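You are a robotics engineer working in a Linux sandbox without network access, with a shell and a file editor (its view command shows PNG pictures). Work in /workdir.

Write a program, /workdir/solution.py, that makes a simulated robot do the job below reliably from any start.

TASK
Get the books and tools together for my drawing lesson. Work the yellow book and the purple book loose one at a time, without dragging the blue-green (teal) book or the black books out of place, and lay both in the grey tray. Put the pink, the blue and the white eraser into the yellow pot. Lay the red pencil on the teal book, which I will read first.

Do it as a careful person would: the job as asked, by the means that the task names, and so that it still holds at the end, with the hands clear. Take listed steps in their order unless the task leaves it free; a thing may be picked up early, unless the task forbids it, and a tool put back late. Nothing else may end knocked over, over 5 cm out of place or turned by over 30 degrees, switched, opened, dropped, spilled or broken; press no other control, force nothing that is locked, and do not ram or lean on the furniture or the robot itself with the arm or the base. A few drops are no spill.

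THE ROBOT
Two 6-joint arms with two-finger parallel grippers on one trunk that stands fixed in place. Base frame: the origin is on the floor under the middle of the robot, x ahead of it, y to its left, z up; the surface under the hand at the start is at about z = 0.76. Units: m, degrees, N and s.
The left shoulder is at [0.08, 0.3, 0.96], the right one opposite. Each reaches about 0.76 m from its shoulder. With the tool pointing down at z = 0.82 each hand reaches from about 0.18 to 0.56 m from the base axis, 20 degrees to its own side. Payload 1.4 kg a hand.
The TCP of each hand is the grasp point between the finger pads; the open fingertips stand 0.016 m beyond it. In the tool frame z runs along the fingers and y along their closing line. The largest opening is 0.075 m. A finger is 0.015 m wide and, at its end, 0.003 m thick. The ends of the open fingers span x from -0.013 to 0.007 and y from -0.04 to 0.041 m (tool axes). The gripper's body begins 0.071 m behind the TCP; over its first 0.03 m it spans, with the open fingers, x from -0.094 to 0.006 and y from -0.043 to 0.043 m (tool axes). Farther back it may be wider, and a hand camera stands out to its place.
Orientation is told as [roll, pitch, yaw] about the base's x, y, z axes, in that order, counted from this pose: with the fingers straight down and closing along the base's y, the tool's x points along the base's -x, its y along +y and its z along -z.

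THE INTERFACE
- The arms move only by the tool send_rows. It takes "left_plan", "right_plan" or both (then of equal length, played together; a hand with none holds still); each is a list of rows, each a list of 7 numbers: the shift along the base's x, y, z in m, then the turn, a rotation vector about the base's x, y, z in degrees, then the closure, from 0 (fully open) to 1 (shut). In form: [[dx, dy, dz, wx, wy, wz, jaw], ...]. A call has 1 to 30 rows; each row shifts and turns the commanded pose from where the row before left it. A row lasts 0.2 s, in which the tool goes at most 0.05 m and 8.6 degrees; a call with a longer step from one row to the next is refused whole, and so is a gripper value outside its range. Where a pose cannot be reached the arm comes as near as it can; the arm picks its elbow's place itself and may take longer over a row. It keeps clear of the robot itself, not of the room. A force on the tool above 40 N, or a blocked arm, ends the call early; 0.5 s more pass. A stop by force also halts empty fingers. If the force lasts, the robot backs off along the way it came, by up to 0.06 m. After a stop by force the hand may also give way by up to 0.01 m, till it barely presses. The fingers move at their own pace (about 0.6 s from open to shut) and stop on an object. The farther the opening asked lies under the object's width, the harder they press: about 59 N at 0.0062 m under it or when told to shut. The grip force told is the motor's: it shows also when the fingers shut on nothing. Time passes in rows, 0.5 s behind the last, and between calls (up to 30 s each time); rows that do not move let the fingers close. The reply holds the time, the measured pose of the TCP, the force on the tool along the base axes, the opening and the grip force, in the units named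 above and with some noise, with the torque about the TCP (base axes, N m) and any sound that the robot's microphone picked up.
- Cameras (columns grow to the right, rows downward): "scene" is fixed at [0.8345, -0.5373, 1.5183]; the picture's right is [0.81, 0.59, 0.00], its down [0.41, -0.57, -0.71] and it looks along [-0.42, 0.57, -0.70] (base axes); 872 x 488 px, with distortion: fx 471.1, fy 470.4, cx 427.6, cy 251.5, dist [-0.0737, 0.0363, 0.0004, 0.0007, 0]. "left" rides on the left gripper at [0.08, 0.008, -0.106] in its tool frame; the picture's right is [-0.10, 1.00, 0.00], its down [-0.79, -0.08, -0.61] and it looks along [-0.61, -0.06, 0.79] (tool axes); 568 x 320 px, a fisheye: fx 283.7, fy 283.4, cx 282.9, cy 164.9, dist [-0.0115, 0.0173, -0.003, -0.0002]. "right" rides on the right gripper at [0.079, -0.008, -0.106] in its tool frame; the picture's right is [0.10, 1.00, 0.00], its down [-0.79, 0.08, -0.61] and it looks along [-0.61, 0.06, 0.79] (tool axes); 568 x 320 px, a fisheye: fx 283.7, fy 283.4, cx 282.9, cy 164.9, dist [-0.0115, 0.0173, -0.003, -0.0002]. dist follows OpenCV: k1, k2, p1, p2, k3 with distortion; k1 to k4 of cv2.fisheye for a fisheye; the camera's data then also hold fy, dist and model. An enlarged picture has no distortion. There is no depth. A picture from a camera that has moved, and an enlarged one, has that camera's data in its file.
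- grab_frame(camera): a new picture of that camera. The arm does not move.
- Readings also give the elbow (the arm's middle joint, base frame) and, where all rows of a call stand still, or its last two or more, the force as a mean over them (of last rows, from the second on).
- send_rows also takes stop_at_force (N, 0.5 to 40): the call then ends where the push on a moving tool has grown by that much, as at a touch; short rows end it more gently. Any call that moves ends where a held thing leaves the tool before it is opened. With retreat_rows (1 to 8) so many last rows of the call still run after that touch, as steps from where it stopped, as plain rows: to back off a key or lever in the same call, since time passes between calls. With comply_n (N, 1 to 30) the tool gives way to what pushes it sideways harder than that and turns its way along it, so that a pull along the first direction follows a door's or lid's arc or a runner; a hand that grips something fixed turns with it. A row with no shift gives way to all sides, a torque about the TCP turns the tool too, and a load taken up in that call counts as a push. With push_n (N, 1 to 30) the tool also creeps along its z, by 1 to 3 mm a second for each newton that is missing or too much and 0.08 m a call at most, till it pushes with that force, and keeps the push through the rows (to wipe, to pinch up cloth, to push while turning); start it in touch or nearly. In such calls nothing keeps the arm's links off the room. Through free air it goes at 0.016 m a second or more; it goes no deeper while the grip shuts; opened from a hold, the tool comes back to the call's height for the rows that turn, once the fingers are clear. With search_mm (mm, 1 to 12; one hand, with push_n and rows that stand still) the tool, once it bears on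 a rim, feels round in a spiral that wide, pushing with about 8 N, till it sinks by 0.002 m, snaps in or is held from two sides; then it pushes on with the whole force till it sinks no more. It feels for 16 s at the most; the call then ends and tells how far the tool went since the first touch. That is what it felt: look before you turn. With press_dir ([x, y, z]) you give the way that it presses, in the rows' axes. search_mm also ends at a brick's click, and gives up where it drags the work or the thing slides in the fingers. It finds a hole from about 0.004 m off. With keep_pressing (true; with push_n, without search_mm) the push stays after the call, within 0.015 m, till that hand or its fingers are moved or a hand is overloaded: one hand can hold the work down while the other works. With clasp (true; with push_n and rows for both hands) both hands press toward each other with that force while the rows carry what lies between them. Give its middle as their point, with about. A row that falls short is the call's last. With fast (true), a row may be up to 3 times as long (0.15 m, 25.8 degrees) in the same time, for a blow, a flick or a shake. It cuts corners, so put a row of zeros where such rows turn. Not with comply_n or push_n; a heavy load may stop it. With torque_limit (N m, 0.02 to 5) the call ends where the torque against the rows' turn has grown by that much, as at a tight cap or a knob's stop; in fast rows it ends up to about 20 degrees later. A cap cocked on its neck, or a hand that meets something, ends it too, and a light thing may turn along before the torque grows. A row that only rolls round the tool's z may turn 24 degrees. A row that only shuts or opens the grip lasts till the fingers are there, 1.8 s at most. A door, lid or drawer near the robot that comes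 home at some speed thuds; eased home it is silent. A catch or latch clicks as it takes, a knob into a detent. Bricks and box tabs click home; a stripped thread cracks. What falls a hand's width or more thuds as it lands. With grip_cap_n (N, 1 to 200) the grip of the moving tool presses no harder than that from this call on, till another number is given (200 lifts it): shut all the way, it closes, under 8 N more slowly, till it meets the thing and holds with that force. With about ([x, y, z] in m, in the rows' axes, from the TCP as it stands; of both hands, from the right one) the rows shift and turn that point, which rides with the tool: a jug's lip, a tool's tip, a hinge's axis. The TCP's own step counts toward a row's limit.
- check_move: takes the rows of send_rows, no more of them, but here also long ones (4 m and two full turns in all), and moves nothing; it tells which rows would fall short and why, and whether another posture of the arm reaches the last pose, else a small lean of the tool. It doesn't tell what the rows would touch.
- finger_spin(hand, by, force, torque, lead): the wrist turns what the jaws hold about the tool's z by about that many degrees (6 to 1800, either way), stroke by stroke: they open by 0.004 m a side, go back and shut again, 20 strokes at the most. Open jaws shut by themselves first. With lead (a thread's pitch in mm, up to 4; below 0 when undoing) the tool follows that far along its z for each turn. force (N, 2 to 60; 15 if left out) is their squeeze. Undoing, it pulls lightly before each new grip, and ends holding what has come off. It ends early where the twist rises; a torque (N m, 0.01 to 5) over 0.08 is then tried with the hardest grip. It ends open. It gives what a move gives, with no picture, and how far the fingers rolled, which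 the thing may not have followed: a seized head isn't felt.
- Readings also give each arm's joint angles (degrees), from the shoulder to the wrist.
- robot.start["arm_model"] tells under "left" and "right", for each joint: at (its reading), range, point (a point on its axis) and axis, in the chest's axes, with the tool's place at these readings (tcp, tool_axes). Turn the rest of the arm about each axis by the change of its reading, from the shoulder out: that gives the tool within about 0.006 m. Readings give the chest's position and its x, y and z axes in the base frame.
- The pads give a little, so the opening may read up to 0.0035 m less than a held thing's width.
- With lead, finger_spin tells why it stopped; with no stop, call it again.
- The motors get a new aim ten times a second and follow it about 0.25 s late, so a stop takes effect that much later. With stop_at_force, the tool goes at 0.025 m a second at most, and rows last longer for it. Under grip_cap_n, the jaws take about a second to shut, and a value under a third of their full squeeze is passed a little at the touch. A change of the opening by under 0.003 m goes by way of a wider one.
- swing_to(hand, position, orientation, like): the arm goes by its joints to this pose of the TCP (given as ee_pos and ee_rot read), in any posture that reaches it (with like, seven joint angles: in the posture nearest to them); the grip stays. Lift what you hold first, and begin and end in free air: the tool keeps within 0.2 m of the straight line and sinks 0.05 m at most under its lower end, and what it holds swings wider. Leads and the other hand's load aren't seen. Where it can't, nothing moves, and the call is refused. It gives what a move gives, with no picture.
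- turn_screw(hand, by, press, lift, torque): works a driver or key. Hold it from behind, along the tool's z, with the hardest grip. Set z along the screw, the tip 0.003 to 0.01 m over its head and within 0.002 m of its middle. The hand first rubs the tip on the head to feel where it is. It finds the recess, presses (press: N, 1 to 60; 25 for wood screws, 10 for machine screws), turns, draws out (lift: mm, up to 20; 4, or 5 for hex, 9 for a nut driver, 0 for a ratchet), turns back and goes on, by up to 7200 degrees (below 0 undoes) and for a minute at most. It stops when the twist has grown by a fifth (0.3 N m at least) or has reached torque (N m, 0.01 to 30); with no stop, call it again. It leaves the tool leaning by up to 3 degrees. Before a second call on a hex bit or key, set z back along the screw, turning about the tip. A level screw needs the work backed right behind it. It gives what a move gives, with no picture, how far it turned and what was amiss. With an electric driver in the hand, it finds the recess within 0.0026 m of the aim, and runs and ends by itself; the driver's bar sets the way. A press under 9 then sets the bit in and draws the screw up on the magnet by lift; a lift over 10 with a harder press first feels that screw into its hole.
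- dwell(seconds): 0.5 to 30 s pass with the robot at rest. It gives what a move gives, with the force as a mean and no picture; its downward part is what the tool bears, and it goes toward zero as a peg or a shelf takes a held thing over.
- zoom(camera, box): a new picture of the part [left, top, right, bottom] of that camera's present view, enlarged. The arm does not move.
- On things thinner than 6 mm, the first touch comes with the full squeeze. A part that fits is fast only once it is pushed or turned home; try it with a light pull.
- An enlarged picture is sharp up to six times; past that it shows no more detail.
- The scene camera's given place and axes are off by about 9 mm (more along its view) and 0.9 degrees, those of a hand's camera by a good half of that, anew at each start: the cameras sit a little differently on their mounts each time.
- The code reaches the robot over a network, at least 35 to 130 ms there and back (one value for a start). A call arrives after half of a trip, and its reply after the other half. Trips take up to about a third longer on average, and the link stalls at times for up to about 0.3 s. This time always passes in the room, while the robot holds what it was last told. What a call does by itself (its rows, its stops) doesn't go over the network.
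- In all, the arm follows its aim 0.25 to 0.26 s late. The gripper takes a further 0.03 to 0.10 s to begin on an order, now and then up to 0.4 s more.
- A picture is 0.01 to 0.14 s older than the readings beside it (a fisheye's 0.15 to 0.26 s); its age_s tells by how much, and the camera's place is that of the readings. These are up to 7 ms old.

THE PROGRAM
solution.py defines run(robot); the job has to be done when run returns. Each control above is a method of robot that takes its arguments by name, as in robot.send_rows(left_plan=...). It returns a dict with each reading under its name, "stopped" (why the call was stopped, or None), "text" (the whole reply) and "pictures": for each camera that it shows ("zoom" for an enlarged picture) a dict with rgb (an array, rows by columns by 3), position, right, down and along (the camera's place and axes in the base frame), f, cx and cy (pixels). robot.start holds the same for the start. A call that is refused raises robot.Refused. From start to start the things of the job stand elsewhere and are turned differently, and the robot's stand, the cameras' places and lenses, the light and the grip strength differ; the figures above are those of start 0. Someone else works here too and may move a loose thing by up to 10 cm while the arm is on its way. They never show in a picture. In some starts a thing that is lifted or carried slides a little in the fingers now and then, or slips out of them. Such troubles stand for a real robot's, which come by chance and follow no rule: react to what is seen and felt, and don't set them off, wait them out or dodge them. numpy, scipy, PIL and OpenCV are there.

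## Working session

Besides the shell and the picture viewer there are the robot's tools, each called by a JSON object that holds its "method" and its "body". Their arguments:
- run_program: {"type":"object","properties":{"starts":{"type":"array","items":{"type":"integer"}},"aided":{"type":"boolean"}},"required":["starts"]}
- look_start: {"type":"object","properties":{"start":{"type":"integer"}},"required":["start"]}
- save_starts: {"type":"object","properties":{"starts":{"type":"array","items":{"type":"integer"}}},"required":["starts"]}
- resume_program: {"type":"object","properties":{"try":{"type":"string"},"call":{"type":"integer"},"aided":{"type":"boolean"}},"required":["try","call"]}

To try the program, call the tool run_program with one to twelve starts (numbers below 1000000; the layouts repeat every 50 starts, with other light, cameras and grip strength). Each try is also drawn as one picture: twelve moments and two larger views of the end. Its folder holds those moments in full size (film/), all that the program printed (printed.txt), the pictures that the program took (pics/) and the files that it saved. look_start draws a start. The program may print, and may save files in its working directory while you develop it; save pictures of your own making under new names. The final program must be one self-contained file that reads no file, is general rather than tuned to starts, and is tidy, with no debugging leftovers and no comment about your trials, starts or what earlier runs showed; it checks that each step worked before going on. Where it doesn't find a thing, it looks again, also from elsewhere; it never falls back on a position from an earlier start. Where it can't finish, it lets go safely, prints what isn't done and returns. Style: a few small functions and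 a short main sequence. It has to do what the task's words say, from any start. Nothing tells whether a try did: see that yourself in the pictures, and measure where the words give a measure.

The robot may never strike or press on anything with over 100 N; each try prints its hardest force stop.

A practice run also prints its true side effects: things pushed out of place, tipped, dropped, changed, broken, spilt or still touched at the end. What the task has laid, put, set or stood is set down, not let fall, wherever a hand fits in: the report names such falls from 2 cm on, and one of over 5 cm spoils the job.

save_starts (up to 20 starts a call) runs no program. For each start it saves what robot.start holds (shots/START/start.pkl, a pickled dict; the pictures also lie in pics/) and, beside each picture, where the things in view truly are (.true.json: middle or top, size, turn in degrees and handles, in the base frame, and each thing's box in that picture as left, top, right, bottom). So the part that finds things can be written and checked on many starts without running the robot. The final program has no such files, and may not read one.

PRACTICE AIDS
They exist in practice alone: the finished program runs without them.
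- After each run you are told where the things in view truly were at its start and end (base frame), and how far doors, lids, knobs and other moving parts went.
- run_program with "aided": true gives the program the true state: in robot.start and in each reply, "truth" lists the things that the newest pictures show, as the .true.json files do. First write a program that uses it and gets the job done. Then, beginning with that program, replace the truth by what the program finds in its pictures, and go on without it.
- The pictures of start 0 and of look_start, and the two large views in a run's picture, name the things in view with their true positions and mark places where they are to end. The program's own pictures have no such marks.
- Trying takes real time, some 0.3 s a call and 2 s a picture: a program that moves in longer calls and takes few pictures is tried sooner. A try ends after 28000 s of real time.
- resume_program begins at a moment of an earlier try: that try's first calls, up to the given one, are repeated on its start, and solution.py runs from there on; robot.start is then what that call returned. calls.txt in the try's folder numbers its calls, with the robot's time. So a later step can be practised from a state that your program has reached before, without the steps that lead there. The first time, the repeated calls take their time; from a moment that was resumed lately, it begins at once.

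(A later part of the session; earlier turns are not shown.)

```bash
cd /workdir; cat src/b_calib.py src/c_find.py
```

```text
# ---------------------------------------------------------------- calibration

def matched_rays(views):
    """Features seen in two views each: the two views' numbers, and the two rays in the cameras' axes."""
    sift, features, matches = cv2.SIFT_create(contrastThreshold=0.02), [], []
    for view in views:
        points, marks = sift.detectAndCompute(np.sqrt(255 * view.rgb.mean(2)).astype(np.uint8), view.clear)
        features.append((view.rays([p.pt for p in points]), marks))
    for i, j in combinations(range(len(views)), 2):
        pairs = cv2.BFMatcher().knnMatch(features[i][1], features[j][1], k=2)
        pairs = [a for a, b in pairs if a.distance < 0.72 * b.distance]
        if len(pairs) >= 20:
            a, b = features[i][0][[p.queryIdx for p in pairs]], features[j][0][[p.trainIdx for p in pairs]]
            good = cv2.findEssentialMat(a[:, :2] / a[:, 2:], b[:, :2] / b[:, 2:], np.eye(3), cv2.RANSAC, 0.999, 0.004)[1]
            if good is not None and good.sum() >= 15:
                matches += [(i, j, a[k], b[k]) for k in np.flatnonzero(good)]
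    if len(matches) < 100:
        raise Failed("the hand camera shows too little to calibrate the arm")
    return [np.array(column) for column in zip(*matches)]


def fingertips(shut, opened):
    """Pixels of the tips, from left to right, of an open finger, the shut pair and the other open finger."""
    change = np.log((opened.rgb + 15.0) / (shut.rgb + 15.0))[80:190, 150:420]
    change = np.linalg.norm(change - np.median(change, axis=(0, 1)), axis=2)
    count, labels, stats, _ = cv2.connectedComponentsWithStats(cv2.medianBlur((change > 0.45).astype(np.uint8), 3))
    tips = []
    for label in 1 + np.argsort(-stats[1:, cv2.CC_STAT_AREA])[:3]:
        rows, columns = np.nonzero(labels == label)
        tips.append((150 + columns[rows < rows.min() + 3].mean(), 80 + rows.min()))
    return sorted(tips)


def ray_misfit(views, i, j, a, b):
    """In pixels: how far matched rays pass each other, and how far from the table top they meet."""
    places, axes = np.array([v.position for v in views]), np.array([v.axes for v in views])
    a, b = np.einsum("nij,nj->ni", axes[i], a), np.einsum("nij,nj->ni", axes[j], b)
    base = unit(places[j] - places[i])
    na, nb = np.cross(base, a), np.cross(base, b)
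    on_table = places[i] + a * ((TABLE + 0.001 - places[i, 2]) / np.minimum(a[:, 2], -0.05))[:, None]
    return (283 * (na * b).sum(1) / np.sqrt((na * na + nb * nb).sum(1) + 1e-6),
            200 * (np.cross(unit(on_table - places[j]), b) * unit(na)).sum(1))


def calibrate(arms, shots, tips):
    """Fits the arms' errors so that the views agree with each other, with the table top and with the fingertips."""
    matches = matched_rays([arm.view(*shot) for arm, shot in shots])
    count = len(matches[0])

    def misfit(x):
        fingers = []
        for arm, errors in zip(arms, x[:30].reshape(2, 15) * ERRORS):
            arm.correct(*np.split(errors, [6, 12]))
            (pic, q, _), pixels = tips[arm]
            p, rot = arm.true_chain(q)[:2]
            fingers += list(arm.camera(pic, q).pixels(p + APEXES @ rot.T) - pixels)
        backlash = x[30:].reshape(-1, 3) @ (0.12 * np.eye(6)[[0, 4, 5]])
        views = [arm.camera(pic, q, play) for (arm, (pic, q, _)), play in zip(shots, backlash)]
        return np.concatenate([*ray_misfit(views, *matches), *fingers])

    x = np.zeros(30 + 3 * len(shots))
    for scale in (15, 10, 5, 3, 2, 1, 1, 0.5, 0.5, 0.5):
        error, slope = misfit(x), approx_fprime(x, misfit, 1e-3)
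        weight = np.repeat([1, scale < 3, 10], [count, count, 12]) / (scale ** 2 + error ** 2)
        x -= np.linalg.solve(weight * slope.T @ slope + np.eye(len(x)), weight * slope.T @ error + x)
    if np.median(np.abs(misfit(x)[:count])) > 1:
        raise Failed("the hand cameras' views do not agree")
    r = misfit(x); n = count  #DBG
    return n, np.median(np.abs(r[:n])), (np.abs(r[n:2*n]) < 1).mean(), r[2*n:], x[:30].reshape(2, 15) * ERRORS  #DBG


# ---------------------------------------------------------------- finding things

class Thing:
    """A box or a can. Its colour is given as spans of warmth and of magenta; a match under least is not it."""

    def __init__(self, name, size, warmth, magenta, least, can=False):
        self.name, self.size, self.spans, self.least, self.can = name, np.array(size), np.array([warmth, magenta]), least, can
        self.top, self.yaw = None, 0  # the middle of its top, and the heading of its length
        self.origin = None  # of a book: its spine as it lay on the pile

    def outline(self, yaw):
        if self.can:
            return np.array([along(a) for a in range(0, 360, 10)]) * self.size[0] / 2
        return (np.array([[1, 1, 0], [1, -1, 0], [-1, -1, 0], [-1, 1, 0]]) * self.size / 2) @ turn(Z, yaw).T

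    def corners(self):
        rim = self.top + self.outline(self.yaw)
        return np.vstack([rim, rim - Z * (self.top[2] - TABLE)])

    def likeness(self, rgb):
        """For each pixel, up to 0.5 where it has the thing's colour and down to -0.5 where not."""
        tint = np.log(blur(rgb, 0.6) + 1) @ [[1, 0.5], [-1, -1.5], [0, 1]]
        return np.clip(np.minimum(tint - self.spans[:, 0], self.spans[:, 1] - tint).min(2) / 0.15, -0.5, 0.5)

    def others(self, floor):
        """The other things that rise above a floor."""
        return [other for other in THINGS if other is not self and other.top is not None and other.top[2] > floor + 0.001]

    def juts_from(self, other):
        """How far the thing's outline stands out from another's, seen from above."""
        return max(other.distance(corner - Z) for corner in self.corners())

    def distance(self, points):
        """How far the nearest of these points is from the thing, or from whatever bears it."""
        local = (np.atleast_2d(points) - self.top) @ turn(Z, self.yaw)
        beside = np.hypot(*local.T[:2]) - self.size[0] / 2 if self.can else (np.abs(local) - self.size / 2)[:, :2].max(1)
        return np.maximum(beside, local[:, 2]).min()


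YELLOW = Thing("yellow book", (0.236, 0.16, 0.034), (-0.3, 1.2), (-9, -0.35), 0.4)
PURPLE = Thing("purple book", (0.236, 0.16, 0.034), (-0.2, 1.2), (0.25, 9), 0.4)
TEAL = Thing("teal book", (0.22, 0.16, 0.034), (-9, -0.1), (-9, 0.1), 0.4)
TRAY = Thing("tray", (0.345, 0.255, 0.065), (0, 0.85), (-0.1, 0.25), 0.33)
POT = Thing("pot", (0.078, 0.078, 0.1), (-0.2, 1.6), (-9, -0.3), 0.27, can=True)
PINK = Thing("pink eraser", (0.06, 0.023, 0.013), (0.25, 1.4), (0.2, 0.55), 0.45)
BLUE = Thing("blue eraser", (0.032, 0.018, 0.011), (-0.6, 0.45), (0.07, 0.35), 0.5)
WHITE = Thing("white eraser", (0.042, 0.02, 0.012), (-0.1, 0.6), (-0.2, 0.1), 0.5)
PENCIL = Thing("red pencil", (0.122, 0.008, 0.007), (0.35, 9), (0.18, 9), 0.36)
THINGS = YELLOW, PURPLE, TEAL, TRAY, POT, PINK, BLUE, WHITE, PENCIL


def blur(image, sigma):
    return cv2.GaussianBlur(image.astype(np.float32), (0, 0), sigma)


def edges(image, floor):
    """Edge directions as doubled angles, so that an edge counts alike whichever side is brighter."""
    gx, gy = np.gradient(np.atleast_3d(blur(image, 1)), axis=(0, 1))
    return np.dstack([(gx * gx - gy * gy).sum(2), (2 * gx * gy).sum(2)]) / ((gx * gx + gy * gy).sum(2) + floor ** 2)[..., None]


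def evidence(thing, views, grid):
    """For a level grid of points, as a mean over the views: the edges there, and whether it has the thing's colour."""
    total, weights = 0, 1e-3
    for view in views:
        pixels = view.pixels(grid).astype(np.float32)
        rgb = cv2.remap(blur(view.rgb, 0.8), pixels, None, cv2.INTER_LINEAR)
        ray = view.position - grid
        weight = cv2.erode(cv2.remap(view.clear, pixels, None, cv2.INTER_NEAREST), np.ones((7, 7)))
        weight = (weight * ray[..., 2] ** 2 / np.linalg.norm(ray, axis=2) ** 4)[..., None]
        total, weights = total + weight * np.dstack([edges(np.log(rgb + 6), 0.05), thing.likeness(rgb)]), weights + weight
    return np.dsplit((total / weights).astype(np.float32), [2])


def template(thing, yaw, cell, radius):
    """What evidence() gives for the thing, scaled so that a perfect match scores 1."""
    mask = np.zeros((8 * radius + 4,) * 2, np.float32)
    cv2.fillConvexPoly(mask, np.rint(4 * (thing.outline(yaw)[:, 1::-1] / cell + radius) + 1.5).astype(np.int32), 1)
    mask = cv2.resize(mask, None, fx=0.25, fy=0.25, interpolation=cv2.INTER_AREA)
    rim, border = edges(mask, 1), mask - blur(mask, 3)
    return rim / np.linalg.norm(rim, axis=2).sum(), border / border.clip(0).sum()


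def match(thing, views, top, reach, yaws, cell, by_colour=0.5):
    """The best score, place and yaw for the thing within reach of a point at the height of its top."""
    radius = int(np.hypot(*thing.size[:2]) / 2 / cell) + 7
    steps = np.ceil(np.broadcast_to(reach, 2) / cell).astype(int)
    grid = np.stack(np.meshgrid(*(np.arange(-n, n + 1) for n in steps + radius), 0, indexing="ij"), -1)[:, :, 0]
    layers, scores = evidence(thing, views, top + cell * grid), []
    for yaw in yaws:
        shape, colour = (cv2.matchTemplate(*pair, cv2.TM_CCORR).clip(0) for pair in zip(layers, template(thing, yaw, cell, radius)))
        scores.append(shape ** (1 - by_colour) * colour ** by_colour)
    k, *best = np.unravel_index(np.argmax(scores), np.shape(scores))
    return np.max(scores), top + cell * np.r_[best - steps, 0], yaws[k]


def locate(thing, views, top, reach):
    """Searches for the thing, coarsely and then finely. Where it is found, its place is noted."""
    if thing.size[1] < 0.1:
        for view, other in product(views, thing.others(top[2] - thing.size[2])):
            view.hide(other.corners(), 2)
    cell = np.clip(thing.size[1] / 30, 0.002, 0.004)
    step = np.degrees(2 * cell / thing.size[0])
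    score, top, yaw = match(thing, views, np.array(top), reach, [0] if thing.can else np.arange(0, 180, step), cell)
    if score > thing.least and thing.can:  # its wall has the colour too, so only the edges tell where the rim is
        thing.top = match(thing, views, top, 0.04, [0], cell / 2, by_colour=0)[1]
    elif score > thing.least:
        _, thing.top, thing.yaw = match(thing, views, top, 3 * cell, yaw + step * np.linspace(-2, 2, 13), cell / 2)
    seen(thing, score, top, len(views))  #DBG
    return score > thing.least
```

```bash
cd /workdir; cat src/d_look.py src/e_books.py
```

```text
# ---------------------------------------------------------------- looking

SURVEY = {  # position, heading, pitch and roll of the tool
    "left": [((0.25, 0.2, 0.99), 0, 89, 0), ((0.33, 0.08, 1.0), -5, 87, 0), ((0.42, 0.05, 1.05), -30, 70, 0),
             ((0.42, 0.22, 1.13), 0, 62, 0), ((0.45, 0.25, 1.08), 20, 40, -90), ((0.48, 0.44, 1.02), 0, 65, -50),
             ((0.45, 0.35, 1.03), -10, 60, 50), ((0.42, 0.3, 1.08), 0, 42, 0)],
    "right": [((0.25, -0.3, 0.99), 0, 89, 0), ((0.36, -0.32, 1.0), 0, 89, 0), ((0.48, -0.28, 1.0), 15, 75, 50),
              ((0.42, -0.1, 1.03), 5, 77, 0), ((0.48, -0.12, 1.02), 15, 70, -45), ((0.56, -0.08, 0.99), 25, 45, -90),
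              ((0.42, 0.12, 1.03), 35, 18, -90), ((0.44, 0.16, 1.06), 35, 33, -90), ((0.46, -0.15, 1.08), 5, 42, 0)]}


def park(arm):
    side = np.sign(arm.points[0, 1])
    arm.travel(Pose(np.array([0.2, 0.52 * side, 0.99]), aim(55 * side, 85)))


def survey(arm):
    """Takes pictures all over the arm's side of the desk. The last one has the fingers against the wall."""
    shots = []
    for position, *angles in SURVEY[arm.name]:
        arm.travel(Pose(np.array(position), aim(*angles), 0))
        shots.append(arm.shoot())
    return shots


def get_bearings(arms):
    """Calibrates the arms and notes where the things are."""
    shots, tips = [], {}
    for arm in arms:
        start = arm.pose()
        arm.go(start.moved(0.03 * (Z - X)), start.moved((0.3 - start.position[0]) * X).high())
        shots += [(arm, shot) for shot in survey(arm)]
        arm.grip(OPEN)
        tips[arm] = shots[-1][1], fingertips(arm.view(*shots[-1][1]), arm.look())
        park(arm)
    calibrate(arms, shots, tips)
    for a in arms: print(a.name, a.zero.round(1), (a.mount[:3] * 1000).round(1), (a.shift * 1000).round(1)); note(cal=(a.name, a.zero, a.mount, a.shift))  #DBG
    views = [arm.view(*shot) for arm, shot in shots]
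    for thing in YELLOW, TRAY, POT, PINK, BLUE, WHITE, PENCIL:
        search_desk(thing, views)


def search_desk(thing, views):
    """Looks for the thing all over the desk; for a book, at every height of a pile."""
    if thing.size[1] < 0.1:
        return locate(thing, views, (0.4, -0.1, TABLE + thing.size[2]), (0.22, 0.45))
    heights = TABLE + thing.size[2] * np.arange(1, 2 if thing is TRAY else 7)
    matches = [match(thing, views, np.array([0.58, 0.05, z]), (0.25, 0.35), np.arange(0, 180, 3), 0.006) for z in heights]
    return locate(thing, views, max(matches, key=lambda m: m[0])[1], 0.02)


def viewpoint(arm, thing, roll):
    """A pose, as steep as the arm can take, from which the hand camera sees the thing clear of the fingers."""
    distance = 0.28 + 0.4 * thing.size[1]
    target = np.array([0.08, 0, -0.106]) + distance * np.array([-0.3, 0, 0.95])
    for pitch in range(90, 20, -6):
        axes = aim(bearing(thing.top - arm.points[0]) - roll / 4, pitch, roll)
        pose = Pose(thing.top - axes @ target, axes, 0).high()
        if arm.reaches(pose):
            break
    return pose


def find(arm, thing):
    """Finds the thing anew: first round where it was last, from up to three sides, then all over the desk."""
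    views = []
    for roll in (0, -60, 50) if thing.top is not None else ():
        arm.travel(viewpoint(arm, thing, roll))
        views.append(arm.look())
        if len(views) > (thing.size[1] > 0.05) and locate(thing, views, thing.top, 0.12):
            return
    if not search_desk(thing, views + [arm.view(*shot) for shot in survey(arm)]):
        raise Failed(f"the {thing.name} is not to be seen")


# ---------------------------------------------------------------- books

BOOK_WEIGHT = 9  # N
THICKNESS = 0.034
PINCH, GRASP = 0.016, 0.038  # how deep the fingers go over an edge


class Edge(namedtuple("Edge", "middle heading span skew")):
    """A book's edge: its middle, the heading and the distance to the opposite edge, and the hand's skew to that heading."""

    def hold(self, depth, pitch, slope=0, opening=None, share=0):
        """The hand at this edge, with the book raised by it to a slope and a share of its weight in the hand."""
        frame = turn(Z, self.heading) @ turn(Y, pitch)
        axes = frame @ aim(self.skew, 0, -90)
        inward = depth * frame[:, 0] - TIP * axes[:, 2]
        edge = self.middle + Z * self.span * np.sin(np.radians(slope))
        return Pose(edge + inward, axes, opening, share * BOOK_WEIGHT, (share == 1) * self.span / 2 * frame[:, 0] - inward)


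def edge_of(book, side, skew):
    """The book's long (side 1) or short (side 0) edge that faces the right arm."""
    heading = wrap(book.yaw + 90 * side - 30, 180) + 30
    return Edge(book.top - Z * THICKNESS / 2 - along(heading) * book.size[side] / 2, heading, book.size[side], skew)


def take_edge(arm, edge, depth, pitch):
    arm.travel(edge.hold(-0.04, pitch, opening=0.062))
    arm.settle(edge.hold(-0.012, pitch), edge.hold(depth, pitch), step=0.008)
    snap("at edge")  #DBG
    if not 0.029 < arm.grip(0) < 0.042:
        raise Failed("the fingers did not close on the book")


def slide_book(arm, edge, goal, depth):
    """Lifts the book a little by an edge, moves that edge to the goal and lets go."""
    take_edge(arm, edge, depth, 8)
    arm.go(edge.hold(depth, 8, 4, share=0.45), goal.hold(depth, 8, 4, share=0.45), goal.hold(depth, 8), step=0.01)
    snap("slid")  #DBG
    arm.grip(0.062)
    arm.go(goal.hold(-0.04, 8), step=0.015)
    snap("let go")  #DBG


def draw_by_cover(arm, book, shift):
    """Moves a book that offers no edge, with the fingertips pressed on its cover."""
    axes = aim(bearing(book.top - arm.points[0]), 50)
    start = Pose(book.top + 0.015 * unit(shift) - TIP * axes[:, 2], axes, 0)
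    end = start.moved(shift + 0.03 * unit(shift))
    arm.travel(start.moved(0.03 * Z))
    arm.go(start, step=0.01)
    arm.go(start._replace(weight=-12), end._replace(weight=-12), end, end.moved(0.03 * Z), step=0.02)
    snap("drawn")  #DBG


def work_loose(left, right, book, below):
    """Draws the book out over the pile, and turns it if the tray needs that. Tells the edge to carry it by."""
    endwise = abs(wrap(TRAY.yaw, 180)) < 45
    for _ in range(7):
        find(left, book)
        spine = edge_of(book, 1, 20)
        if spine.middle[2] < TABLE + 0.07:
            raise Failed(f"the {book.name} lies too low to get a finger under it")
        if book.origin is None:
            book.origin, below.yaw = spine, book.yaw
            below.top = book.top + PINCH * along(spine.heading) - Z * THICKNESS
        pile, frame = book.origin, turn(Z, book.origin.heading)
        inward, leftward, _ = (spine.middle - pile.middle) @ frame
        if inward > 0.004:
            park(right)
            draw_by_cover(left, book, pile.middle - spine.middle)
            continue
        park(left)
        spine = spine._replace(skew=np.clip(20 - spine.heading, 5, 35))
        if endwise and spine.heading < pile.heading - 18 and leftward < -0.008:
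            return edge_of(book, 0, 5)
        if inward > -0.02:
            slide_book(right, spine, spine._replace(middle=pile.middle + frame @ [-0.036, 0, 0], heading=pile.heading), PINCH)
        elif endwise:
            turned = Edge(pile.middle + frame @ [-0.02, -0.024, 0], pile.heading - 30, pile.span, 30)
            slide_book(right, spine._replace(skew=30), turned, 0.03)
        else:
            return spine
    raise Failed(f"the {book.name} does not come loose")


def lay_in_tray(arm, edge, floor):
    """Carries the book over, rests its far edge in the tray and lets it down along the lower finger."""
    take_edge(arm, edge, GRASP, 12)
    heading = wrap(TRAY.yaw, 90)
    bed = edge._replace(middle=np.r_[TRAY.top[:2], floor] - (edge.span / 2 - 0.025) * along(heading), heading=heading)
    slope = np.degrees(np.arcsin(0.095 / edge.span))

    def lowered(depth, pitch, height, share, shut=False):
        slope = np.degrees(np.arcsin(height / edge.span))
        gape = np.radians(pitch - slope)
        opening = min(OPEN, (THICKNESS + GRASP * np.sin(gape)) / np.cos(gape))
        pose = bed.hold(depth, pitch, slope, 0 if shut else opening, share)
        return pose.moved(pose.axes[:, 1] * np.sign(pose.axes[2, 1]) * opening / 2)

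    arm.go(edge.hold(GRASP, 12, 6, share=0.25), edge.hold(GRASP, 12, 12, share=0.45), edge.hold(GRASP, 12, 12, share=1).moved(0.035 * Z),
           bed.hold(GRASP, 20, share=1).moved(Z * (edge.middle[2] + 0.05 - floor)),
           lowered(GRASP, slope, 0.095, 1, True), lowered(GRASP, slope, 0.095, 0.5, True), step=0.028, at_once=True)
    snap("down")  #DBG
    for stage in (GRASP, 42, 0.08, 0.5), (GRASP, 48, 0.065, 0.5), (GRASP, 52, 0.045, 0.5), (0.015, 55, 0.026, 0.4), (0, 57, 0.016, 0.2), (-0.02, 57, 0.016, 0):
        arm.go(lowered(*stage), step=0.006)
    snap("lowered")  #DBG
    arm.go(lowered(-0.02, 57, 0.1, 0), step=0.02)
    snap("out")  #DBG


def book_to_tray(arms, book, below, floor):
    left, right = arms
    find(right, TRAY)
    if book.top is None or TRAY.distance(book.top - Z) > 0:
        lay_in_tray(right, work_loose(left, right, book, below), floor)
        book.top = np.r_[TRAY.top[:2], floor + THICKNESS]
    find(right, book)
    if book.juts_from(TRAY) > 0.01:
        raise Failed(f"the {book.name} does not lie within the tray")
```

```bash
cd /workdir; cat src/f_small.py src/g_main.py; cat dev/build.sh; ls dev; cat dev/hook.py 2>/dev/null
```

```text
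# ---------------------------------------------------------------- erasers and pencil

PADS = np.array([-0.002, 0, 0.01])  # where the fingers hold a small thing
SPARE = 0.018  # how much wider than a small thing the fingers open
GENTLE = 20  # N


class Grasp(namedtuple("Grasp", "spot yaw lean tilt width")):
    """The hand on a thing that lies at a spot. It leans about the line that it closes along, and tilts across that."""

    def pose(self):
        axes = turn(along(self.yaw), self.tilt) @ aim(self.yaw, 90 - self.lean)
        pose = Pose(self.spot - axes @ PADS, axes)
        return pose.moved(Z * (self.spot[2] + 0.002 - pose.hand(self.width)[:, 2].min()))

    def above(self, height=0.06):
        pose = self.pose()
        return pose.moved(height / 2 * (Z - pose.axes[:, 2]))

    def room(self, thing):
        points = self.pose().hand(self.width + SPARE)
        return min((other.distance(points) for other in thing.others(self.spot[2])), default=1)


def best_grasp(choices, thing):
    """Of these costs, arms and grasps: the arm and grasp within reach that are cheap, upright and have room."""
    for _, arm, grasp in sorted(choices, key=lambda c: c[0] + abs(c[2].tilt) + 3000 * max(0, 0.012 - c[2].room(thing))):
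        poses = grasp.above(), grasp.pose()
        if grasp.room(thing) > -0.005 and arm.reaches(*poses) and arm.clears_body(*poses):
            print("   grasp", arm.name, grasp.spot, np.round(grasp[1:], 3), "room %.3f" % grasp.room(thing))  #DBG
            return arm, grasp
    raise Failed(f"there is no room or reach for the {thing.name}")


def ways_to_take(arms, taker, thing):
    spot = thing.top - Z * thing.size[2]
    for arm, skew, flip, lean, tilt in product(arms, (0, 18, -18, 90), (0, 180), range(-20, 41, 10), (0, 8, -8, 16, -16)):
        width = thing.size[int(skew < 90)]
        if skew < 90 or (width < 0.065 and width * abs(tilt) < 0.4):
            cost = 0.3 * abs(lean + 10) + 14 * (skew != 0) + 12 * (skew == 90) + 25 * (arm is not taker)
            yield cost, arm, Grasp(spot, thing.yaw + skew + flip, lean, tilt, width)


def check_hold(arm, thing, grasp):
    if not -0.005 < arm.read("grip_width") - grasp.width < 0.008:
        raise Failed(f"the {thing.name} is not in the fingers")


def pick_up(arm, thing, grasp):
    """Takes the thing, after a last look from just above it."""
    arm.travel(grasp.above()._replace(opening=min(OPEN, grasp.width + SPARE)))
    top, yaw = thing.top, thing.yaw
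    found = locate(thing, [arm.look()], top, 0.025)
    if not found or np.linalg.norm(thing.top - top) > 0.008 + thing.size[0] / 10 or abs(wrap(thing.yaw - yaw, 180)) > 15:
        raise Failed(f"the {thing.name} has moved")
    grasp = grasp._replace(spot=grasp.spot + thing.top - top, yaw=grasp.yaw + wrap(thing.yaw - yaw, 180))
    arm.settle(grasp.above(0.022), grasp.pose(), within=0.007)
    snap("down %s" % ((grasp.pose().position - arm.pose().position) * 1000).round())  #DBG
    arm.taken = thing, grasp
    arm.grip(0, GENTLE)
    arm.go(grasp.above(), step=0.015)
    snap("picked")  #DBG
    check_hold(arm, thing, grasp)
    thing.top = None


def carry(arm, thing, pose):
    """Takes the thing to a pose, no higher than need be."""
    arm.travel(pose, max(other.top[2] for other in thing.others(TABLE)) + 0.035)


def set_down(arm, thing, grasp):
    carry(arm, thing, grasp.above())
    arm.settle(grasp.pose())
    check_hold(arm, thing, grasp)
    snap("set %s" % ((grasp.pose().position - arm.pose().position) * 1000).round())  #DBG
    arm.grip(min(OPEN, grasp.width + 0.012))
    arm.go(grasp.above(), step=0.012)
    snap("left it")  #DBG
    thing.top = grasp.spot + Z * thing.size[2]


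def fetch(arms, taker, thing):
    """Gets the thing into the taker's hand, held by its width. If need be, it is first moved to a free spot."""
    for _ in range(3):
        find(taker, thing)
        arm, grasp = best_grasp(ways_to_take(arms, taker, thing), thing)
        if arm is not taker:
            park(taker)
        pick_up(arm, thing, grasp)
        if arm is taker and grasp.width == thing.size[1]:
            return grasp
        others = thing.others(TABLE)
        nearest = min(grasp.spot[0], *(other.top[0] for other in others))
        spots = box(np.add(nearest, (0.01, 0.04, 0.07)), np.linspace(-0.08, 0.08, 5), [TABLE])
        ways = [(-2000 * min(other.distance(spot) for other in others), arm, grasp._replace(spot=spot, yaw=yaw)) for spot in spots for yaw in range(0, 360, 30)]
        set_down(arm, thing, best_grasp(ways, thing)[1])
        if arm is not taker:
            park(arm)
    raise Failed(f"the {thing.name} cannot be taken")


def over_pot(arm, eraser):
    """Brings the eraser over the pot, and looks at the rim from there. Tells the pose with the eraser in the rim."""
    for _ in range(3):
        top, axes = POT.top, aim(bearing(POT.top - arm.points[0]), 71)
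        carry(arm, eraser, Pose(top + 0.045 * Z - axes @ PADS, axes))
        if not locate(POT, [arm.look()], top, 0.03):
            break
        if np.linalg.norm(POT.top - top) < 0.012:
            return Pose((POT.top + top) / 2 - axes @ PADS, axes)
    raise Failed("the pot has moved")


def eraser_to_pot(arms, eraser):
    """Dips the eraser into the pot, lower end first and as deep as the fingers go, and lets go of it there."""
    arm = arms[1]
    find(arm, POT)
    grasp = fetch(arms, arm, eraser)
    rim = over_pot(arm, eraser)
    aside = 0.016 * np.sin(np.radians(19 - grasp.lean)) * along(bearing(rim.axes[:, 2]))
    arm.settle(*(rim.moved(shift) for shift in (0.03 * Z + aside, 0.008 * Z + aside, -0.005 * Z, -0.032 * Z)), step=0.006, within=0.008)
    snap("deep %s" % ((rim.position - arm.pose().position) * 1000).round())  #DBG
    view = arm.look()
    print("   wall", POT.likeness(cv2.getRectSubPix(view.rgb, (15, 15), view.pixels(POT.top - 0.08 * Z))).mean())  #DBG
    if POT.likeness(cv2.getRectSubPix(view.rgb, (15, 15), view.pixels(POT.top - 0.08 * Z))).mean() < 0:
        raise Failed("the fingers are not in the pot")
    check_hold(arm, eraser, grasp)
    arm.grip(arm.read("grip_width") + 0.006)
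    if arm.grip(0, GENTLE) > 0.005:
        raise Failed(f"the {eraser.name} did not go down into the pot")
    arm.go(rim.moved(0.04 * Z), step=0.01)
    snap("out")  #DBG


def pencil_to_book(arms):
    arm = arms[0]
    find(arm, TEAL)
    grasp = fetch(arms, arm, PENCIL)
    spot = TEAL.top - 0.015 * X
    ways = [(0, arm, grasp._replace(spot=spot, yaw=TEAL.yaw + skew + flip, tilt=tilt))
            for skew, flip, tilt in product((0, 30, -30, 60, -60), (0, 180), range(-40, 41, 8))]
    set_down(arm, PENCIL, best_grasp(ways, PENCIL)[1])
    find(arm, PENCIL)
    if PENCIL.juts_from(TEAL) > 0.01:
        raise Failed("the pencil does not lie on the teal book")


# ---------------------------------------------------------------- the job

def let_go(arm):
    """Frees the hand without dropping anything, and takes it out of the way."""
    if arm.holds() and arm.taken:
        set_down(arm, *arm.taken)
    elif arm.holds():
        arm.grip(OPEN)
    pose = arm.pose()
    arm.go(pose.moved(-0.07 * pose.axes[:, 2] * (pose.axes[2, 2] > -0.7)), step=0.015)
    park(arm)


def attempt(arms, step, *details):
    """Tries a step up to four times. Tells whether it worked."""
    for _ in range(4):
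        try:
            step(arms, *details)
            return True
        except (Failed, arms[0].robot.Refused) as trouble:
            print("Trouble:", trouble)
            snap("trouble")  #DBG
        for arm in arms:
            with suppress(Failed, arm.robot.Refused):
                let_go(arm)
    return False


def run(robot):
    arms = Arm(robot, "left"), Arm(robot, "right")
    attempt(arms, get_bearings)
    attempt(arms, book_to_tray, YELLOW, PURPLE, TABLE + 0.004)
    attempt(arms, book_to_tray, PURPLE, TEAL, TABLE + 0.038)
    for eraser in PINK, BLUE, WHITE:
        attempt(arms, eraser_to_pot, eraser)
    park(arms[1])
    attempt(arms, pencil_to_book)
    park(arms[0])
#!/bin/sh
# build.sh [final | extra files...]
cd /workdir
if [ "$1" = final ]; then cat src/*.py | grep -v '#DBG' > solution.py; else cat src/*.py "$@" dev/hook.py > solution.py; fi
python -c "import ast;ast.parse(open('solution.py').read())" && wc -l solution.py
ba.py
ba2.py
build.sh
cal.pkl
ex1.py
ex2.py
ex3.py
ex4.py
ex5.py
ex6.py
ex7.py
ex8.py
ex9.py
exlib.py
exlib2.py
fitk.py
hook.py
lag.py
lay.py
ld.py
lib.py
main_small.py
mkresume.py
mont.py
moves.py
reach.py
reach2.py
rl.py
snap.py
sum.py
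t1.py
t10.py
t11.py
t12.py
t13.py
t2.py
t3.py
t4.py
t5.py
t6.py
t7.py
t8.py
t9.py
tab.py
truecam.py
v1.py
zm.py


# ======================= dev logging =======================
import pickle as _pk, traceback as _tb, time as _tm
np.set_printoptions(precision=3, suppress=True, linewidth=200)
LOG = []; TRUTH = {}; SHOWN = {}; SNAPS = []
SNAP = globals().get('SNAP', 0)
_NM = {'tray': 'drawing tray', 'pot': 'pencil pot', 'pink eraser': 'big eraser', 'blue eraser': 'small eraser', 'white eraser': 'eraser', 'red pencil': 'two B pencil'}
def _truth(r):
    T = r.get('truth', []); books = [t for t in T if t['name'] == 'book' and t['size'][2] > .23]
    for t in T:
        for k, v in _NM.items():
            if t['name'] == v: TRUTH[k] = t
        if t['name'] == 'book' and t['size'][2] < .225 and t['centre'][2] > .83: TRUTH['teal book'] = t
    if len(books) == 2 and 'yellow book' not in TRUTH: TRUTH['purple book'], TRUTH['yellow book'] = sorted(books, key=lambda t: t['centre'][2])
    elif len(books) == 2:
        d = lambda t, k: np.linalg.norm(np.subtract(t['centre'], TRUTH[k]['centre']))
        if min(d(books[0], 'yellow book'), d(books[1], 'purple book')) > min(d(books[1], 'yellow book'), d(books[0], 'purple book')): books.reverse()
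        TRUTH['yellow book'], TRUTH['purple book'] = books
class _Proxy:
    def __init__(s, r): s._r = r; s.start = r.start; s.Refused = r.Refused; LOG.append(('start', {}, r.start)); s.n = 0; s.last = r.start; _truth(r.start); SHOWN.update(TRUTH); s.hand = 'right'
    def __getattr__(s, k):
        def f(**a):
            if s.n > 430: raise SystemExit('dev cap')
            r = getattr(s._r, k)(**a); LOG.append((k, a, r)); s.n += 1; _truth(r)
            if 'left_ee_pos' in r: s.last = r
            if k == 'send_rows': s.hand = 'left' if 'left_plan' in a else 'right'; s.rows = len(a[s.hand + '_plan'])
            odd = [l[:200] for l in r['text'].split('\n') if not l.startswith(('left_', 'right_', 'chest', 't:', 'stops so', 'taken', 'zoom', 'grip')) and 'allow' not in l and 'times; it has' not in l]
            if odd and k != 'zoom' and (k != 'check_move' or 'short' in r['text']): print('  !', s.n, k, odd)
            return r
        return f
def note(**a): LOG.append(('note', a, {}))
def seen(thing, score, top, n):
    t = TRUTH.get(thing.name); ok = score > thing.least; p = thing.top if ok else top
    note(seen=(thing.name, score, p, thing.yaw), n=n)
    print('   [%d] %s %s %.2f' % (PROXY.n, 'seen' if ok else 'NOT SEEN', thing.name, score), p, round(thing.yaw, 1), '' if t is None else 'err %s' % ((p - np.r_[t['centre'][:2], t['foot_top_z'][1]]) * 1000).round())
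def snap(label):
    r = PROXY.last; h = PROXY.hand; o = '   [%d] %s rows %d w %.4f f %s' % (PROXY.n, label, PROXY.rows, r[h + '_grip_width'], r[h + '_contact_force'])
    if SNAP:
        v = View(PROXY.start['pictures']['scene']); p = np.array(r[h + '_ee_pos']); u = v.pixels(p); k = int(SNAP * 470 / np.linalg.norm(p - v.position))
        x, y = int(np.clip(u[0], k, 871 - k)), int(np.clip(u[1], k * .75, 487 - k * .75))
        im = PROXY.zoom(camera='scene', box=[x - k, y - int(k * .75), x + k, y + int(k * .75)])['pictures']['zoom']['rgb']
        im = cv2.resize((255 * (im[..., ::-1] / 255.) ** .6).astype('uint8'), (360, 270), interpolation=cv2.INTER_AREA); cv2.putText(im, '%d %s' % (PROXY.n, label[:12]), (3, 14), 0, .5, (0, 255, 0), 1); SNAPS.append(im)
    for k, t in TRUTH.items():
        if k in SHOWN and np.abs(np.subtract(t['centre'], SHOWN[k]['centre'])).max() > .0015: o += ' | %s %s %s' % (k, t['centre'], t['foot_top_z']); SHOWN[k] = t
        SHOWN.setdefault(k, t)
    print(o)
_run = run
def run(robot):
    global PROXY
    PROXY = _Proxy(robot)
    try: _run(PROXY)
    finally:
        _pk.dump(LOG, open('log.pkl', 'wb')); print('cpu', round(_tm.process_time()))
        for n in range(0, len(SNAPS), 20):
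            ims = SNAPS[n:n + 20]; ims += [ims[0] * 0] * (-len(ims) % 5); cv2.imwrite('snaps%d.png' % (n // 20), np.vstack([np.hstack(ims[i:i + 5]) for i in range(0, len(ims), 5)]))
```

```bash
cd /workdir; ls runs | tail -8; cat dev/sum.py; cat dev/moves.py; cat dev/rl.py; cat dev/mkresume.py; sed -n 1,400p runs/019_start11/printed.txt | cut -c1-220 | tail -120
```

```text
016_start8
017_start11
017_start33
018_start11
019_start11
019_start2
019_start28
019_start33
# short report of runs
import sys,re
for d in sys.argv[1:]:
    print('==',d)
    for l in open(d+'/printed.txt'):
        m=re.search(r'err \[(.*)\]',l)
        if re.search(r'Trouble|trouble|!|NOT|Error|drawn|[Nn]ot done|cpu',l) or (m and max(abs(float(x)) for x in m.group(1).split())>8): print(l.rstrip()[:210])
import sys,pickle,numpy as np
L=[l for l in pickle.load(open(sys.argv[1]+'/log.pkl','rb')) if l[0]!='note']; last={}
lo,hi=(int(sys.argv[2]),int(sys.argv[3])) if len(sys.argv)>3 else (0,9999)
for i,(k,a,r) in enumerate(L):
    o=''
    for t in r.get('truth',[]):
        S=last.setdefault(t['name'],[])
        if not any(np.abs(np.subtract(t['centre'],c)).max()<.0015 for c in S):
            if S and (t['name']!='book' or len(S)>=5): o+=' %s %s %s'%(t['name'],t['centre'],t.get('foot_top_z'))
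            S.append(t['centre'])
    if lo<=i<=hi and (o or len(sys.argv)>4): print(i,k,r.get('t'),'L',r.get('left_ee_pos'),'R',r.get('right_ee_pos'),r.get('right_ee_rot'),r.get('right_grip_width'),o)
# reload a run: arms with calibration, views by call number
import glob,time,os
def seen(*a): pass
def note(**a): pass
exec(''.join(l for f in sorted(glob.glob('src/*.py')) for l in open(f) if '#DBG' not in l))
exec(open('dev/ld.py').read())
_NM = {'tray': 'drawing tray', 'pot': 'pencil pot', 'pink eraser': 'big eraser', 'blue eraser': 'small eraser', 'white eraser': 'eraser', 'red pencil': 'two B pencil'}
def reload(d):
    L=pickle.load(open(d+'/log.pkl','rb')); A={n:Arm(Fake(L[0][2]),n) for n in('left','right')}
    for k,a,r in L:
        if k=='note' and 'cal' in a: n,z,m,s=a['cal'];A[n].zero,A[n].mount,A[n].shift=z,m,s
    V={};T={};TT={};S=[];i=-1;last=None
    for k,a,r in L:
        if k=='note':
            if 'seen' in a:S.append((i,*a['seen']))
            continue
        i+=1
        for t in r.get('truth',[]):
            for kk,v in _NM.items():
                if t['name']==v:T[kk]=t
        if k=='grab_frame' and a['camera']!='scene':
            n=a['camera'];q=np.delete(last[n+'_joint angles'],2);V[i]=A[n].view(r['pictures'][n],q,np.array(last[n+'_grip_width']));TT[i]=dict(T);V[i].arm=A[n];V[i].q=q;V[i].width=last[n+'_grip_width']
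        if 'left_ee_pos' in r:last=r
    return A,V,TT,S
# mkresume.py run call  -> /tmp/resume.py : defines resume(robot) -> arms with the state of that moment
import sys,pickle,numpy as np
d,n=sys.argv[1],int(sys.argv[2]);L=pickle.load(open(d+'/log.pkl','rb'));i=-1;cal={};th={};last=None;op={'left':0,'right':0};cmd={};first={}
for k,a,r in L:
    if k=='note':
        if 'cal' in a: cal[a['cal'][0]]=[x.tolist() for x in a['cal'][1:]]
        if 'seen' in a and a['seen'][1]>.36: th[a['seen'][0]]=(a['seen'][2].tolist(),float(a['seen'][3]));first.setdefault(a['seen'][0],th[a['seen'][0]])
        if 'command' in a: cmd[a['command'][0]]=a['command'][1].tolist()
        continue
    i+=1
    if i>n:break
    if 'left_ee_pos' in r:last={x:y for x,y in r.items() if x.startswith(('left_','right_'))}
    for h in op:
        if k=='send_rows' and h+'_plan' in a: op[h]=(1-a[h+'_plan'][-1][6])*.075
S={k:L[0][2][k] for k in('arm_model','chest position')};S.update(last)
sc={k:v for k,v in L[0][2]['pictures']['scene'].items() if k!='rgb'}
open('/tmp/resume.py','w').write(f'''

def resume(robot):
    from numpy import array
    robot.start = dict({S!r}, pictures=dict(scene=dict({sc!r}, rgb=np.zeros((488, 872, 3)))))
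    arms = Arm(robot, "left"), Arm(robot, "right"); robot.rows = 0; robot.last = robot.start
    for a in arms:
        a.zero, a.mount, a.shift = map(np.array, {cal!r}[a.name]); a.opening = {op!r}[a.name]; a.command = np.array({cmd!r}.get(a.name, a.command))
    for t in THINGS:
        for src in {first!r}, {th!r}:
            if t.name in src:
                t.top, t.yaw = np.array(src[t.name][0]), src[t.name][1]
                if t in (YELLOW, PURPLE) and t.origin is None:
                    t.origin = edge_of(t, 1, 20); b = THINGS[THINGS.index(t) + 1]; b.top, b.yaw = t.top + [.016, 0, -.034], t.yaw
    return arms
''')
left [-0.2 -0.1 -0.6  5.  -1.9 -7.8] [-0.4  2.6 -8.4] [19.9 -3.1 -5.7]
right [-0.1 -0.3  0.2  1.6  0.6  5.6] [4.8 5.  1.4] [ 9.5 -0.8 -0.4]
   [61] seen yellow book 0.65 [0.618 0.268 0.93 ] 90.0 err [-2. -4.  0.]
   [61] seen tray 0.42 [ 0.668 -0.052  0.825] 89.9 err [-2. -2.  0.]
   [61] seen pot 0.54 [ 0.394 -0.149  0.86 ] 0 err [ 1. -2.  0.]
   [61] seen pink eraser 0.68 [0.372 0.038 0.773] 177.0 err [-1.  1.  0.]
   [61] seen blue eraser 0.85 [ 0.431 -0.287  0.771] 157.6 err [-2.  1.  0.]
   [61] seen white eraser 0.76 [ 0.49  -0.152  0.772] 18.2 err [-1. -1.  0.]
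   [61] seen red pencil 0.51 [0.465 0.162 0.767] 51.3 err [-3. -2.  0.]
   [67] seen tray 0.47 [ 0.668 -0.052  0.825] 89.9 err [-2. -2.  0.]
   [73] seen yellow book 0.66 [0.62  0.266 0.93 ] 88.0 err [ 0. -6.  0.]
   [79] at edge rows 1 w 0.0617 f [-5.7, -6.6, 1.7]
   [81] slid rows 21 w 0.0344 f [0.6, 0.9, 1.4] | yellow book [0.598, 0.263, 0.918] [0.896, 0.94]
   [83] let go rows 4 w 0.0624 f [5.0, 8.2, -4.0] | yellow book [0.596, 0.263, 0.913] [0.896, 0.93]
   [89] seen yellow book 0.66 [0.594 0.258 0.93 ] 90.0 err [-2. -5.  0.]
   [97] at edge rows 1 w 0.0624 f [-3.2, -3.2, 2.6]
   [99] down rows 26 w 0.0339 f [-7.4, -1.5, -2.0] | yellow book [0.694, -0.05, 0.825] [0.764, 0.887]
   [105] lowered rows 4 w 0.0741 f [-1.0, -0.4, -1.5] | yellow book [0.705, -0.048, 0.781] [0.764, 0.798]
   [106] out rows 4 w 0.0481 f [-1.5, -0.9, -2.3]
   [112] seen yellow book 0.69 [ 0.702 -0.048  0.798] 90.0 err [-3.  0.  0.]
   [118] seen tray 0.44 [ 0.668 -0.05   0.825] 89.9 err [-2.  0.  0.]
   [124] seen purple book 0.69 [0.638 0.265 0.896] 90.0 err [-2. -7.  0.]
   [131] at edge rows 1 w 0.0623 f [-6.2, -6.0, 3.1]
   [133] slid rows 21 w 0.0345 f [1.7, 0.1, 1.0] | purple book [0.615, 0.263, 0.883] [0.862, 0.904]
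   [135] let go rows 4 w 0.0615 f [4.6, 7.0, -3.2] | purple book [0.614, 0.263, 0.879] [0.862, 0.896]
   [141] seen purple book 0.66 [0.612 0.255 0.896] 90.0 err [-2. -8.  0.]
   [146] at edge rows 7 w 0.0615 f [-6.8, -7.6, 2.9]
   [148] down rows 28 w 0.0339 f [-0.6, 0.1, -1.9] | purple book [0.687, -0.043, 0.86] [0.798, 0.921]
   [154] lowered rows 4 w 0.0740 f [9.2, 3.1, -1.8] | purple book [0.703, -0.042, 0.815] [0.798, 0.832]
   [155] out rows 4 w 0.0487 f [-0.1, -0.6, -2.5]
   [161] seen purple book 0.67 [ 0.704 -0.042  0.832] 91.3 err [1. 0. 0.]
   [167] seen pot 0.53 [ 0.395 -0.148  0.86 ] 0 err [ 2. -1.  0.]
   [170] seen pink eraser 0.82 [0.372 0.04  0.773] 177.0 err [-1.  3.  0.]
   grasp right [0.372 0.04  0.76 ] [356.98  -10.      0.      0.023] room 0.042
   [174] seen pink eraser 0.88 [0.373 0.038 0.773] 177.0 err [0. 1. 0.]
Trouble: something is in the way of the right hand
   [177] trouble rows 1 w 0.0411 f [-4.5, -3.9, -0.1]
   [187] seen pot 0.51 [ 0.392 -0.149  0.86 ] 0 err [-1. -2.  0.]
   [190] seen pink eraser 0.83 [0.372 0.04  0.773] 177.0 err [-1.  3.  0.]
   grasp right [0.372 0.04  0.76 ] [356.98  -10.      0.      0.023] room 0.042
   [194] seen pink eraser 0.85 [0.373 0.038 0.773] 177.0 err [0. 1. 0.]
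   [199] down [-0.  1. -0.] rows 1 w 0.0411 f [-7.7, -7.1, 0.0]
   [201] picked rows 4 w 0.0224 f [-8.0, -6.6, -1.7] | pink eraser [0.375, 0.039, 0.821] [0.815, 0.828]
   [204] seen pot 0.28 [ 0.394 -0.151  0.86 ] 0 err [ 1. -4.  0.]
   [209] deep [-1. -0. 31.] rows 5 w 0.0222 f [0.3, 0.7, 1.4] | pink eraser [0.394, -0.149, 0.821] [0.8, 0.843]
   wall 0.5
   [214] out rows 8 w 0.0000 f [-2.1, -0.7, -3.5] | pink eraser [0.398, -0.15, 0.771] [0.765, 0.778]
   [220] seen pot 0.43 [ 0.394 -0.149  0.86 ] 0 err [ 1. -2.  0.]
   [223] seen blue eraser 0.92 [ 0.431 -0.288  0.771] 155.2 err [-2. -0.  0.]
   grasp right [ 0.431 -0.288  0.76 ] [335.176 -10.      0.      0.018] room 0.044
   [227] seen blue eraser 0.91 [ 0.431 -0.287  0.771] 157.6 err [-2.  1.  0.]
   [230] down [-2.  0. -0.] rows 3 w 0.0360 f [0.2, -1.0, 1.7]
   [232] picked rows 5 w 0.0175 f [-1.9, 0.9, -3.5] | blue eraser [0.433, -0.289, 0.82] [0.814, 0.826]
   [235] seen pot 0.29 [ 0.394 -0.148  0.86 ] 0 err [ 1. -1.  0.]
   [240] deep [-1. -0. 31.] rows 5 w 0.0175 f [0.8, -0.2, 1.7] | blue eraser [0.395, -0.149, 0.83] [0.818, 0.843]
   wall 0.5
   [245] out rows 8 w 0.0000 f [3.1, 1.0, -1.5] | blue eraser [0.4, -0.146, 0.783] [0.778, 0.789]
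   [251] seen pot 0.42 [ 0.395 -0.148  0.86 ] 0 err [ 2. -1.  0.]
   [254] seen white eraser 0.79 [ 0.489 -0.149  0.772] 18.2 err [-2.  2.  0.]
   grasp right [ 0.489 -0.149  0.76 ] [18.189 10.     8.     0.02 ] room 0.001
   [258] seen white eraser 0.76 [ 0.49  -0.152  0.772] 18.2 err [-1. -1.  0.]
   [263] down [-2.  0. -2.] rows 1 w 0.0379 f [4.1, 0.6, 5.5]
   [265] picked rows 5 w 0.0196 f [0.7, 0.4, -1.7] | white eraser [0.482, -0.157, 0.816] [0.81, 0.823]
   [268] seen pot 0.39 [ 0.394 -0.147  0.86 ] 0 err [1. 0. 0.]
   [273] deep [-1.  0. 31.] rows 5 w 0.0196 f [-2.1, -2.2, 1.5] | white eraser [0.396, -0.148, 0.826] [0.815, 0.836]
   wall 0.5
   [278] out rows 8 w 0.0000 f [-0.9, -0.3, -2.8] | white eraser [0.4, -0.149, 0.795] [0.789, 0.801]
   [285] seen teal book 0.61 [0.666 0.273 0.862] 90.3 err [ 6. -7.  0.]
   [288] seen red pencil 0.59 [0.452 0.166 0.767] 51.3 err [-16.   2.   0.]
   grasp left [0.452 0.166 0.76 ] [ 51.347 -10.      0.      0.008] room 0.027
   [292] seen red pencil 0.50 [0.455 0.146 0.767] 52.6 err [-13. -18.   0.]
Trouble: the red pencil has moved
   [292] trouble rows 16 w 0.0260 f [1.1, -0.3, 0.6]
   [302] seen teal book 0.66 [0.658 0.275 0.862] 90.3 err [-2. -5.  0.]
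   [305] seen red pencil 0.61 [0.466 0.16  0.767] 51.3 err [-2. -4.  0.]
   grasp left [0.466 0.16  0.76 ] [231.347 -10.      0.      0.008] room 0.041
   [309] seen red pencil 0.52 [0.468 0.158 0.767] 50.1 err [ 0. -6.  0.]
   [313] down [-0. -1.  0.] rows 3 w 0.0260 f [0.4, -0.7, 2.9]
   [315] picked rows 5 w 0.0062 f [0.1, 0.6, -2.5] | red pencil [0.463, 0.163, 0.817] [0.812, 0.823]
   grasp left [0.643 0.275 0.862] [ 90.284 -10.    -16.      0.008] room 1.000
  ! 319 send_rows ['stopped in row 1 (left hand): the force on the tool passed its limit at 40 N (the readings are from after the stop); the commanded pose is now the measured one']
Trouble: the left arm was stopped: stopped in row 1 (left hand): the force on the tool passed its limit at 40 N (the readings are from after the stop); the commanded pose is now the measured one
   [319] trouble rows 6 w 0.0062 f [11.9, 2.4, 1.8] | red pencil [0.623, 0.279, 0.916] [0.911, 0.92]
   [324] set [ 0. -1. -4.] rows 1 w 0.0062 f [0.3, -0.7, 1.5] | red pencil [0.469, 0.163, 0.77] [0.765, 0.775]
   [326] left it rows 7 w 0.0202 f [-0.6, 2.1, -2.4] | red pencil [0.468, 0.164, 0.764] [0.758, 0.769]
  ! 331 send_rows ['left hand out of reach, approached as far as the arm can: row 15 (row 15: joint 4 at its end (1 is at the shoulder); short by 0.013 m and 1.0 degrees)']
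Trouble: the left arm was stopped: out of reach
   [331] trouble rows 18 w 0.0202 f [-6.7, -0.7, -5.7]
   [343] seen teal book 0.71 [0.662 0.275 0.862] 90.3 err [ 2. -5.  0.]
   [346] seen red pencil 0.63 [0.464 0.16  0.767] 50.1 err [-4. -4. -2.]
   grasp left [0.464 0.16  0.76 ] [230.095 -10.      0.      0.008] room 0.044
  ! 348 send_rows ['left hand out of reach, approached as far as the arm can: row 2 (row 2: joint 4 at its end (1 is at the shoulder); short by 0.006 m and 2.0 degrees)']
Trouble: the left arm was stopped: out of reach
   [348] trouble rows 21 w 0.0000 f [3.4, -1.1, 0.4]
  ! 350 send_rows ['left hand out of reach, approached as far as the arm can: row 1 (row 1: joint 4 at its end (1 is at the shoulder); short by 0.014 m and 1.0 degrees)']
  ! 353 send_rows ['left hand out of reach, approached as far as the arm can: row 1 (row 1: joint 4 at its end (1 is at the shoulder); short by 0.013 m and 1.0 degrees)']
cpu 36
Traceback (most recent call last):
  File "solution.py", line 897, in run
    try: _run(PROXY)
         ~~~~^^^^^^^
  File "solution.py", line 845, in run
    park(arms[0])
    ~~~~^^^^^^^^^
  File "solution.py", line 477, in park
    arm.travel(Pose(np.array([0.2, 0.52 * side, 0.99]), aim(55 * side, 85)))
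    ~~~~~~~~~~^^^^^^^^^^^^^^^^^^^^^^^^^^^^^^^^^^^^^^^^^^^^^^^^^^^^^^^^^^^^^^
  File "solution.py", line 256, in travel
    self.go(*way, pose.high(clear), pose)
    ~~~~~~~^^^^^^^^^^^^^^^^^^^^^^^^^^^^^^
  File "solution.py", line 228, in go
    self.play(path[i:i + 30], openings[i:i + 30])
    ~~~~~~~~~^^^^^^^^^^^^^^^^^^^^^^^^^^^^^^^^^^^^
  File "solution.py", line 208, in play
    raise Failed(f"the {self.name} arm was stopped: {self.reply['stopped'] or 'out of reach'}")
<run_path>.Failed: the left arm was stopped: out of reach
```

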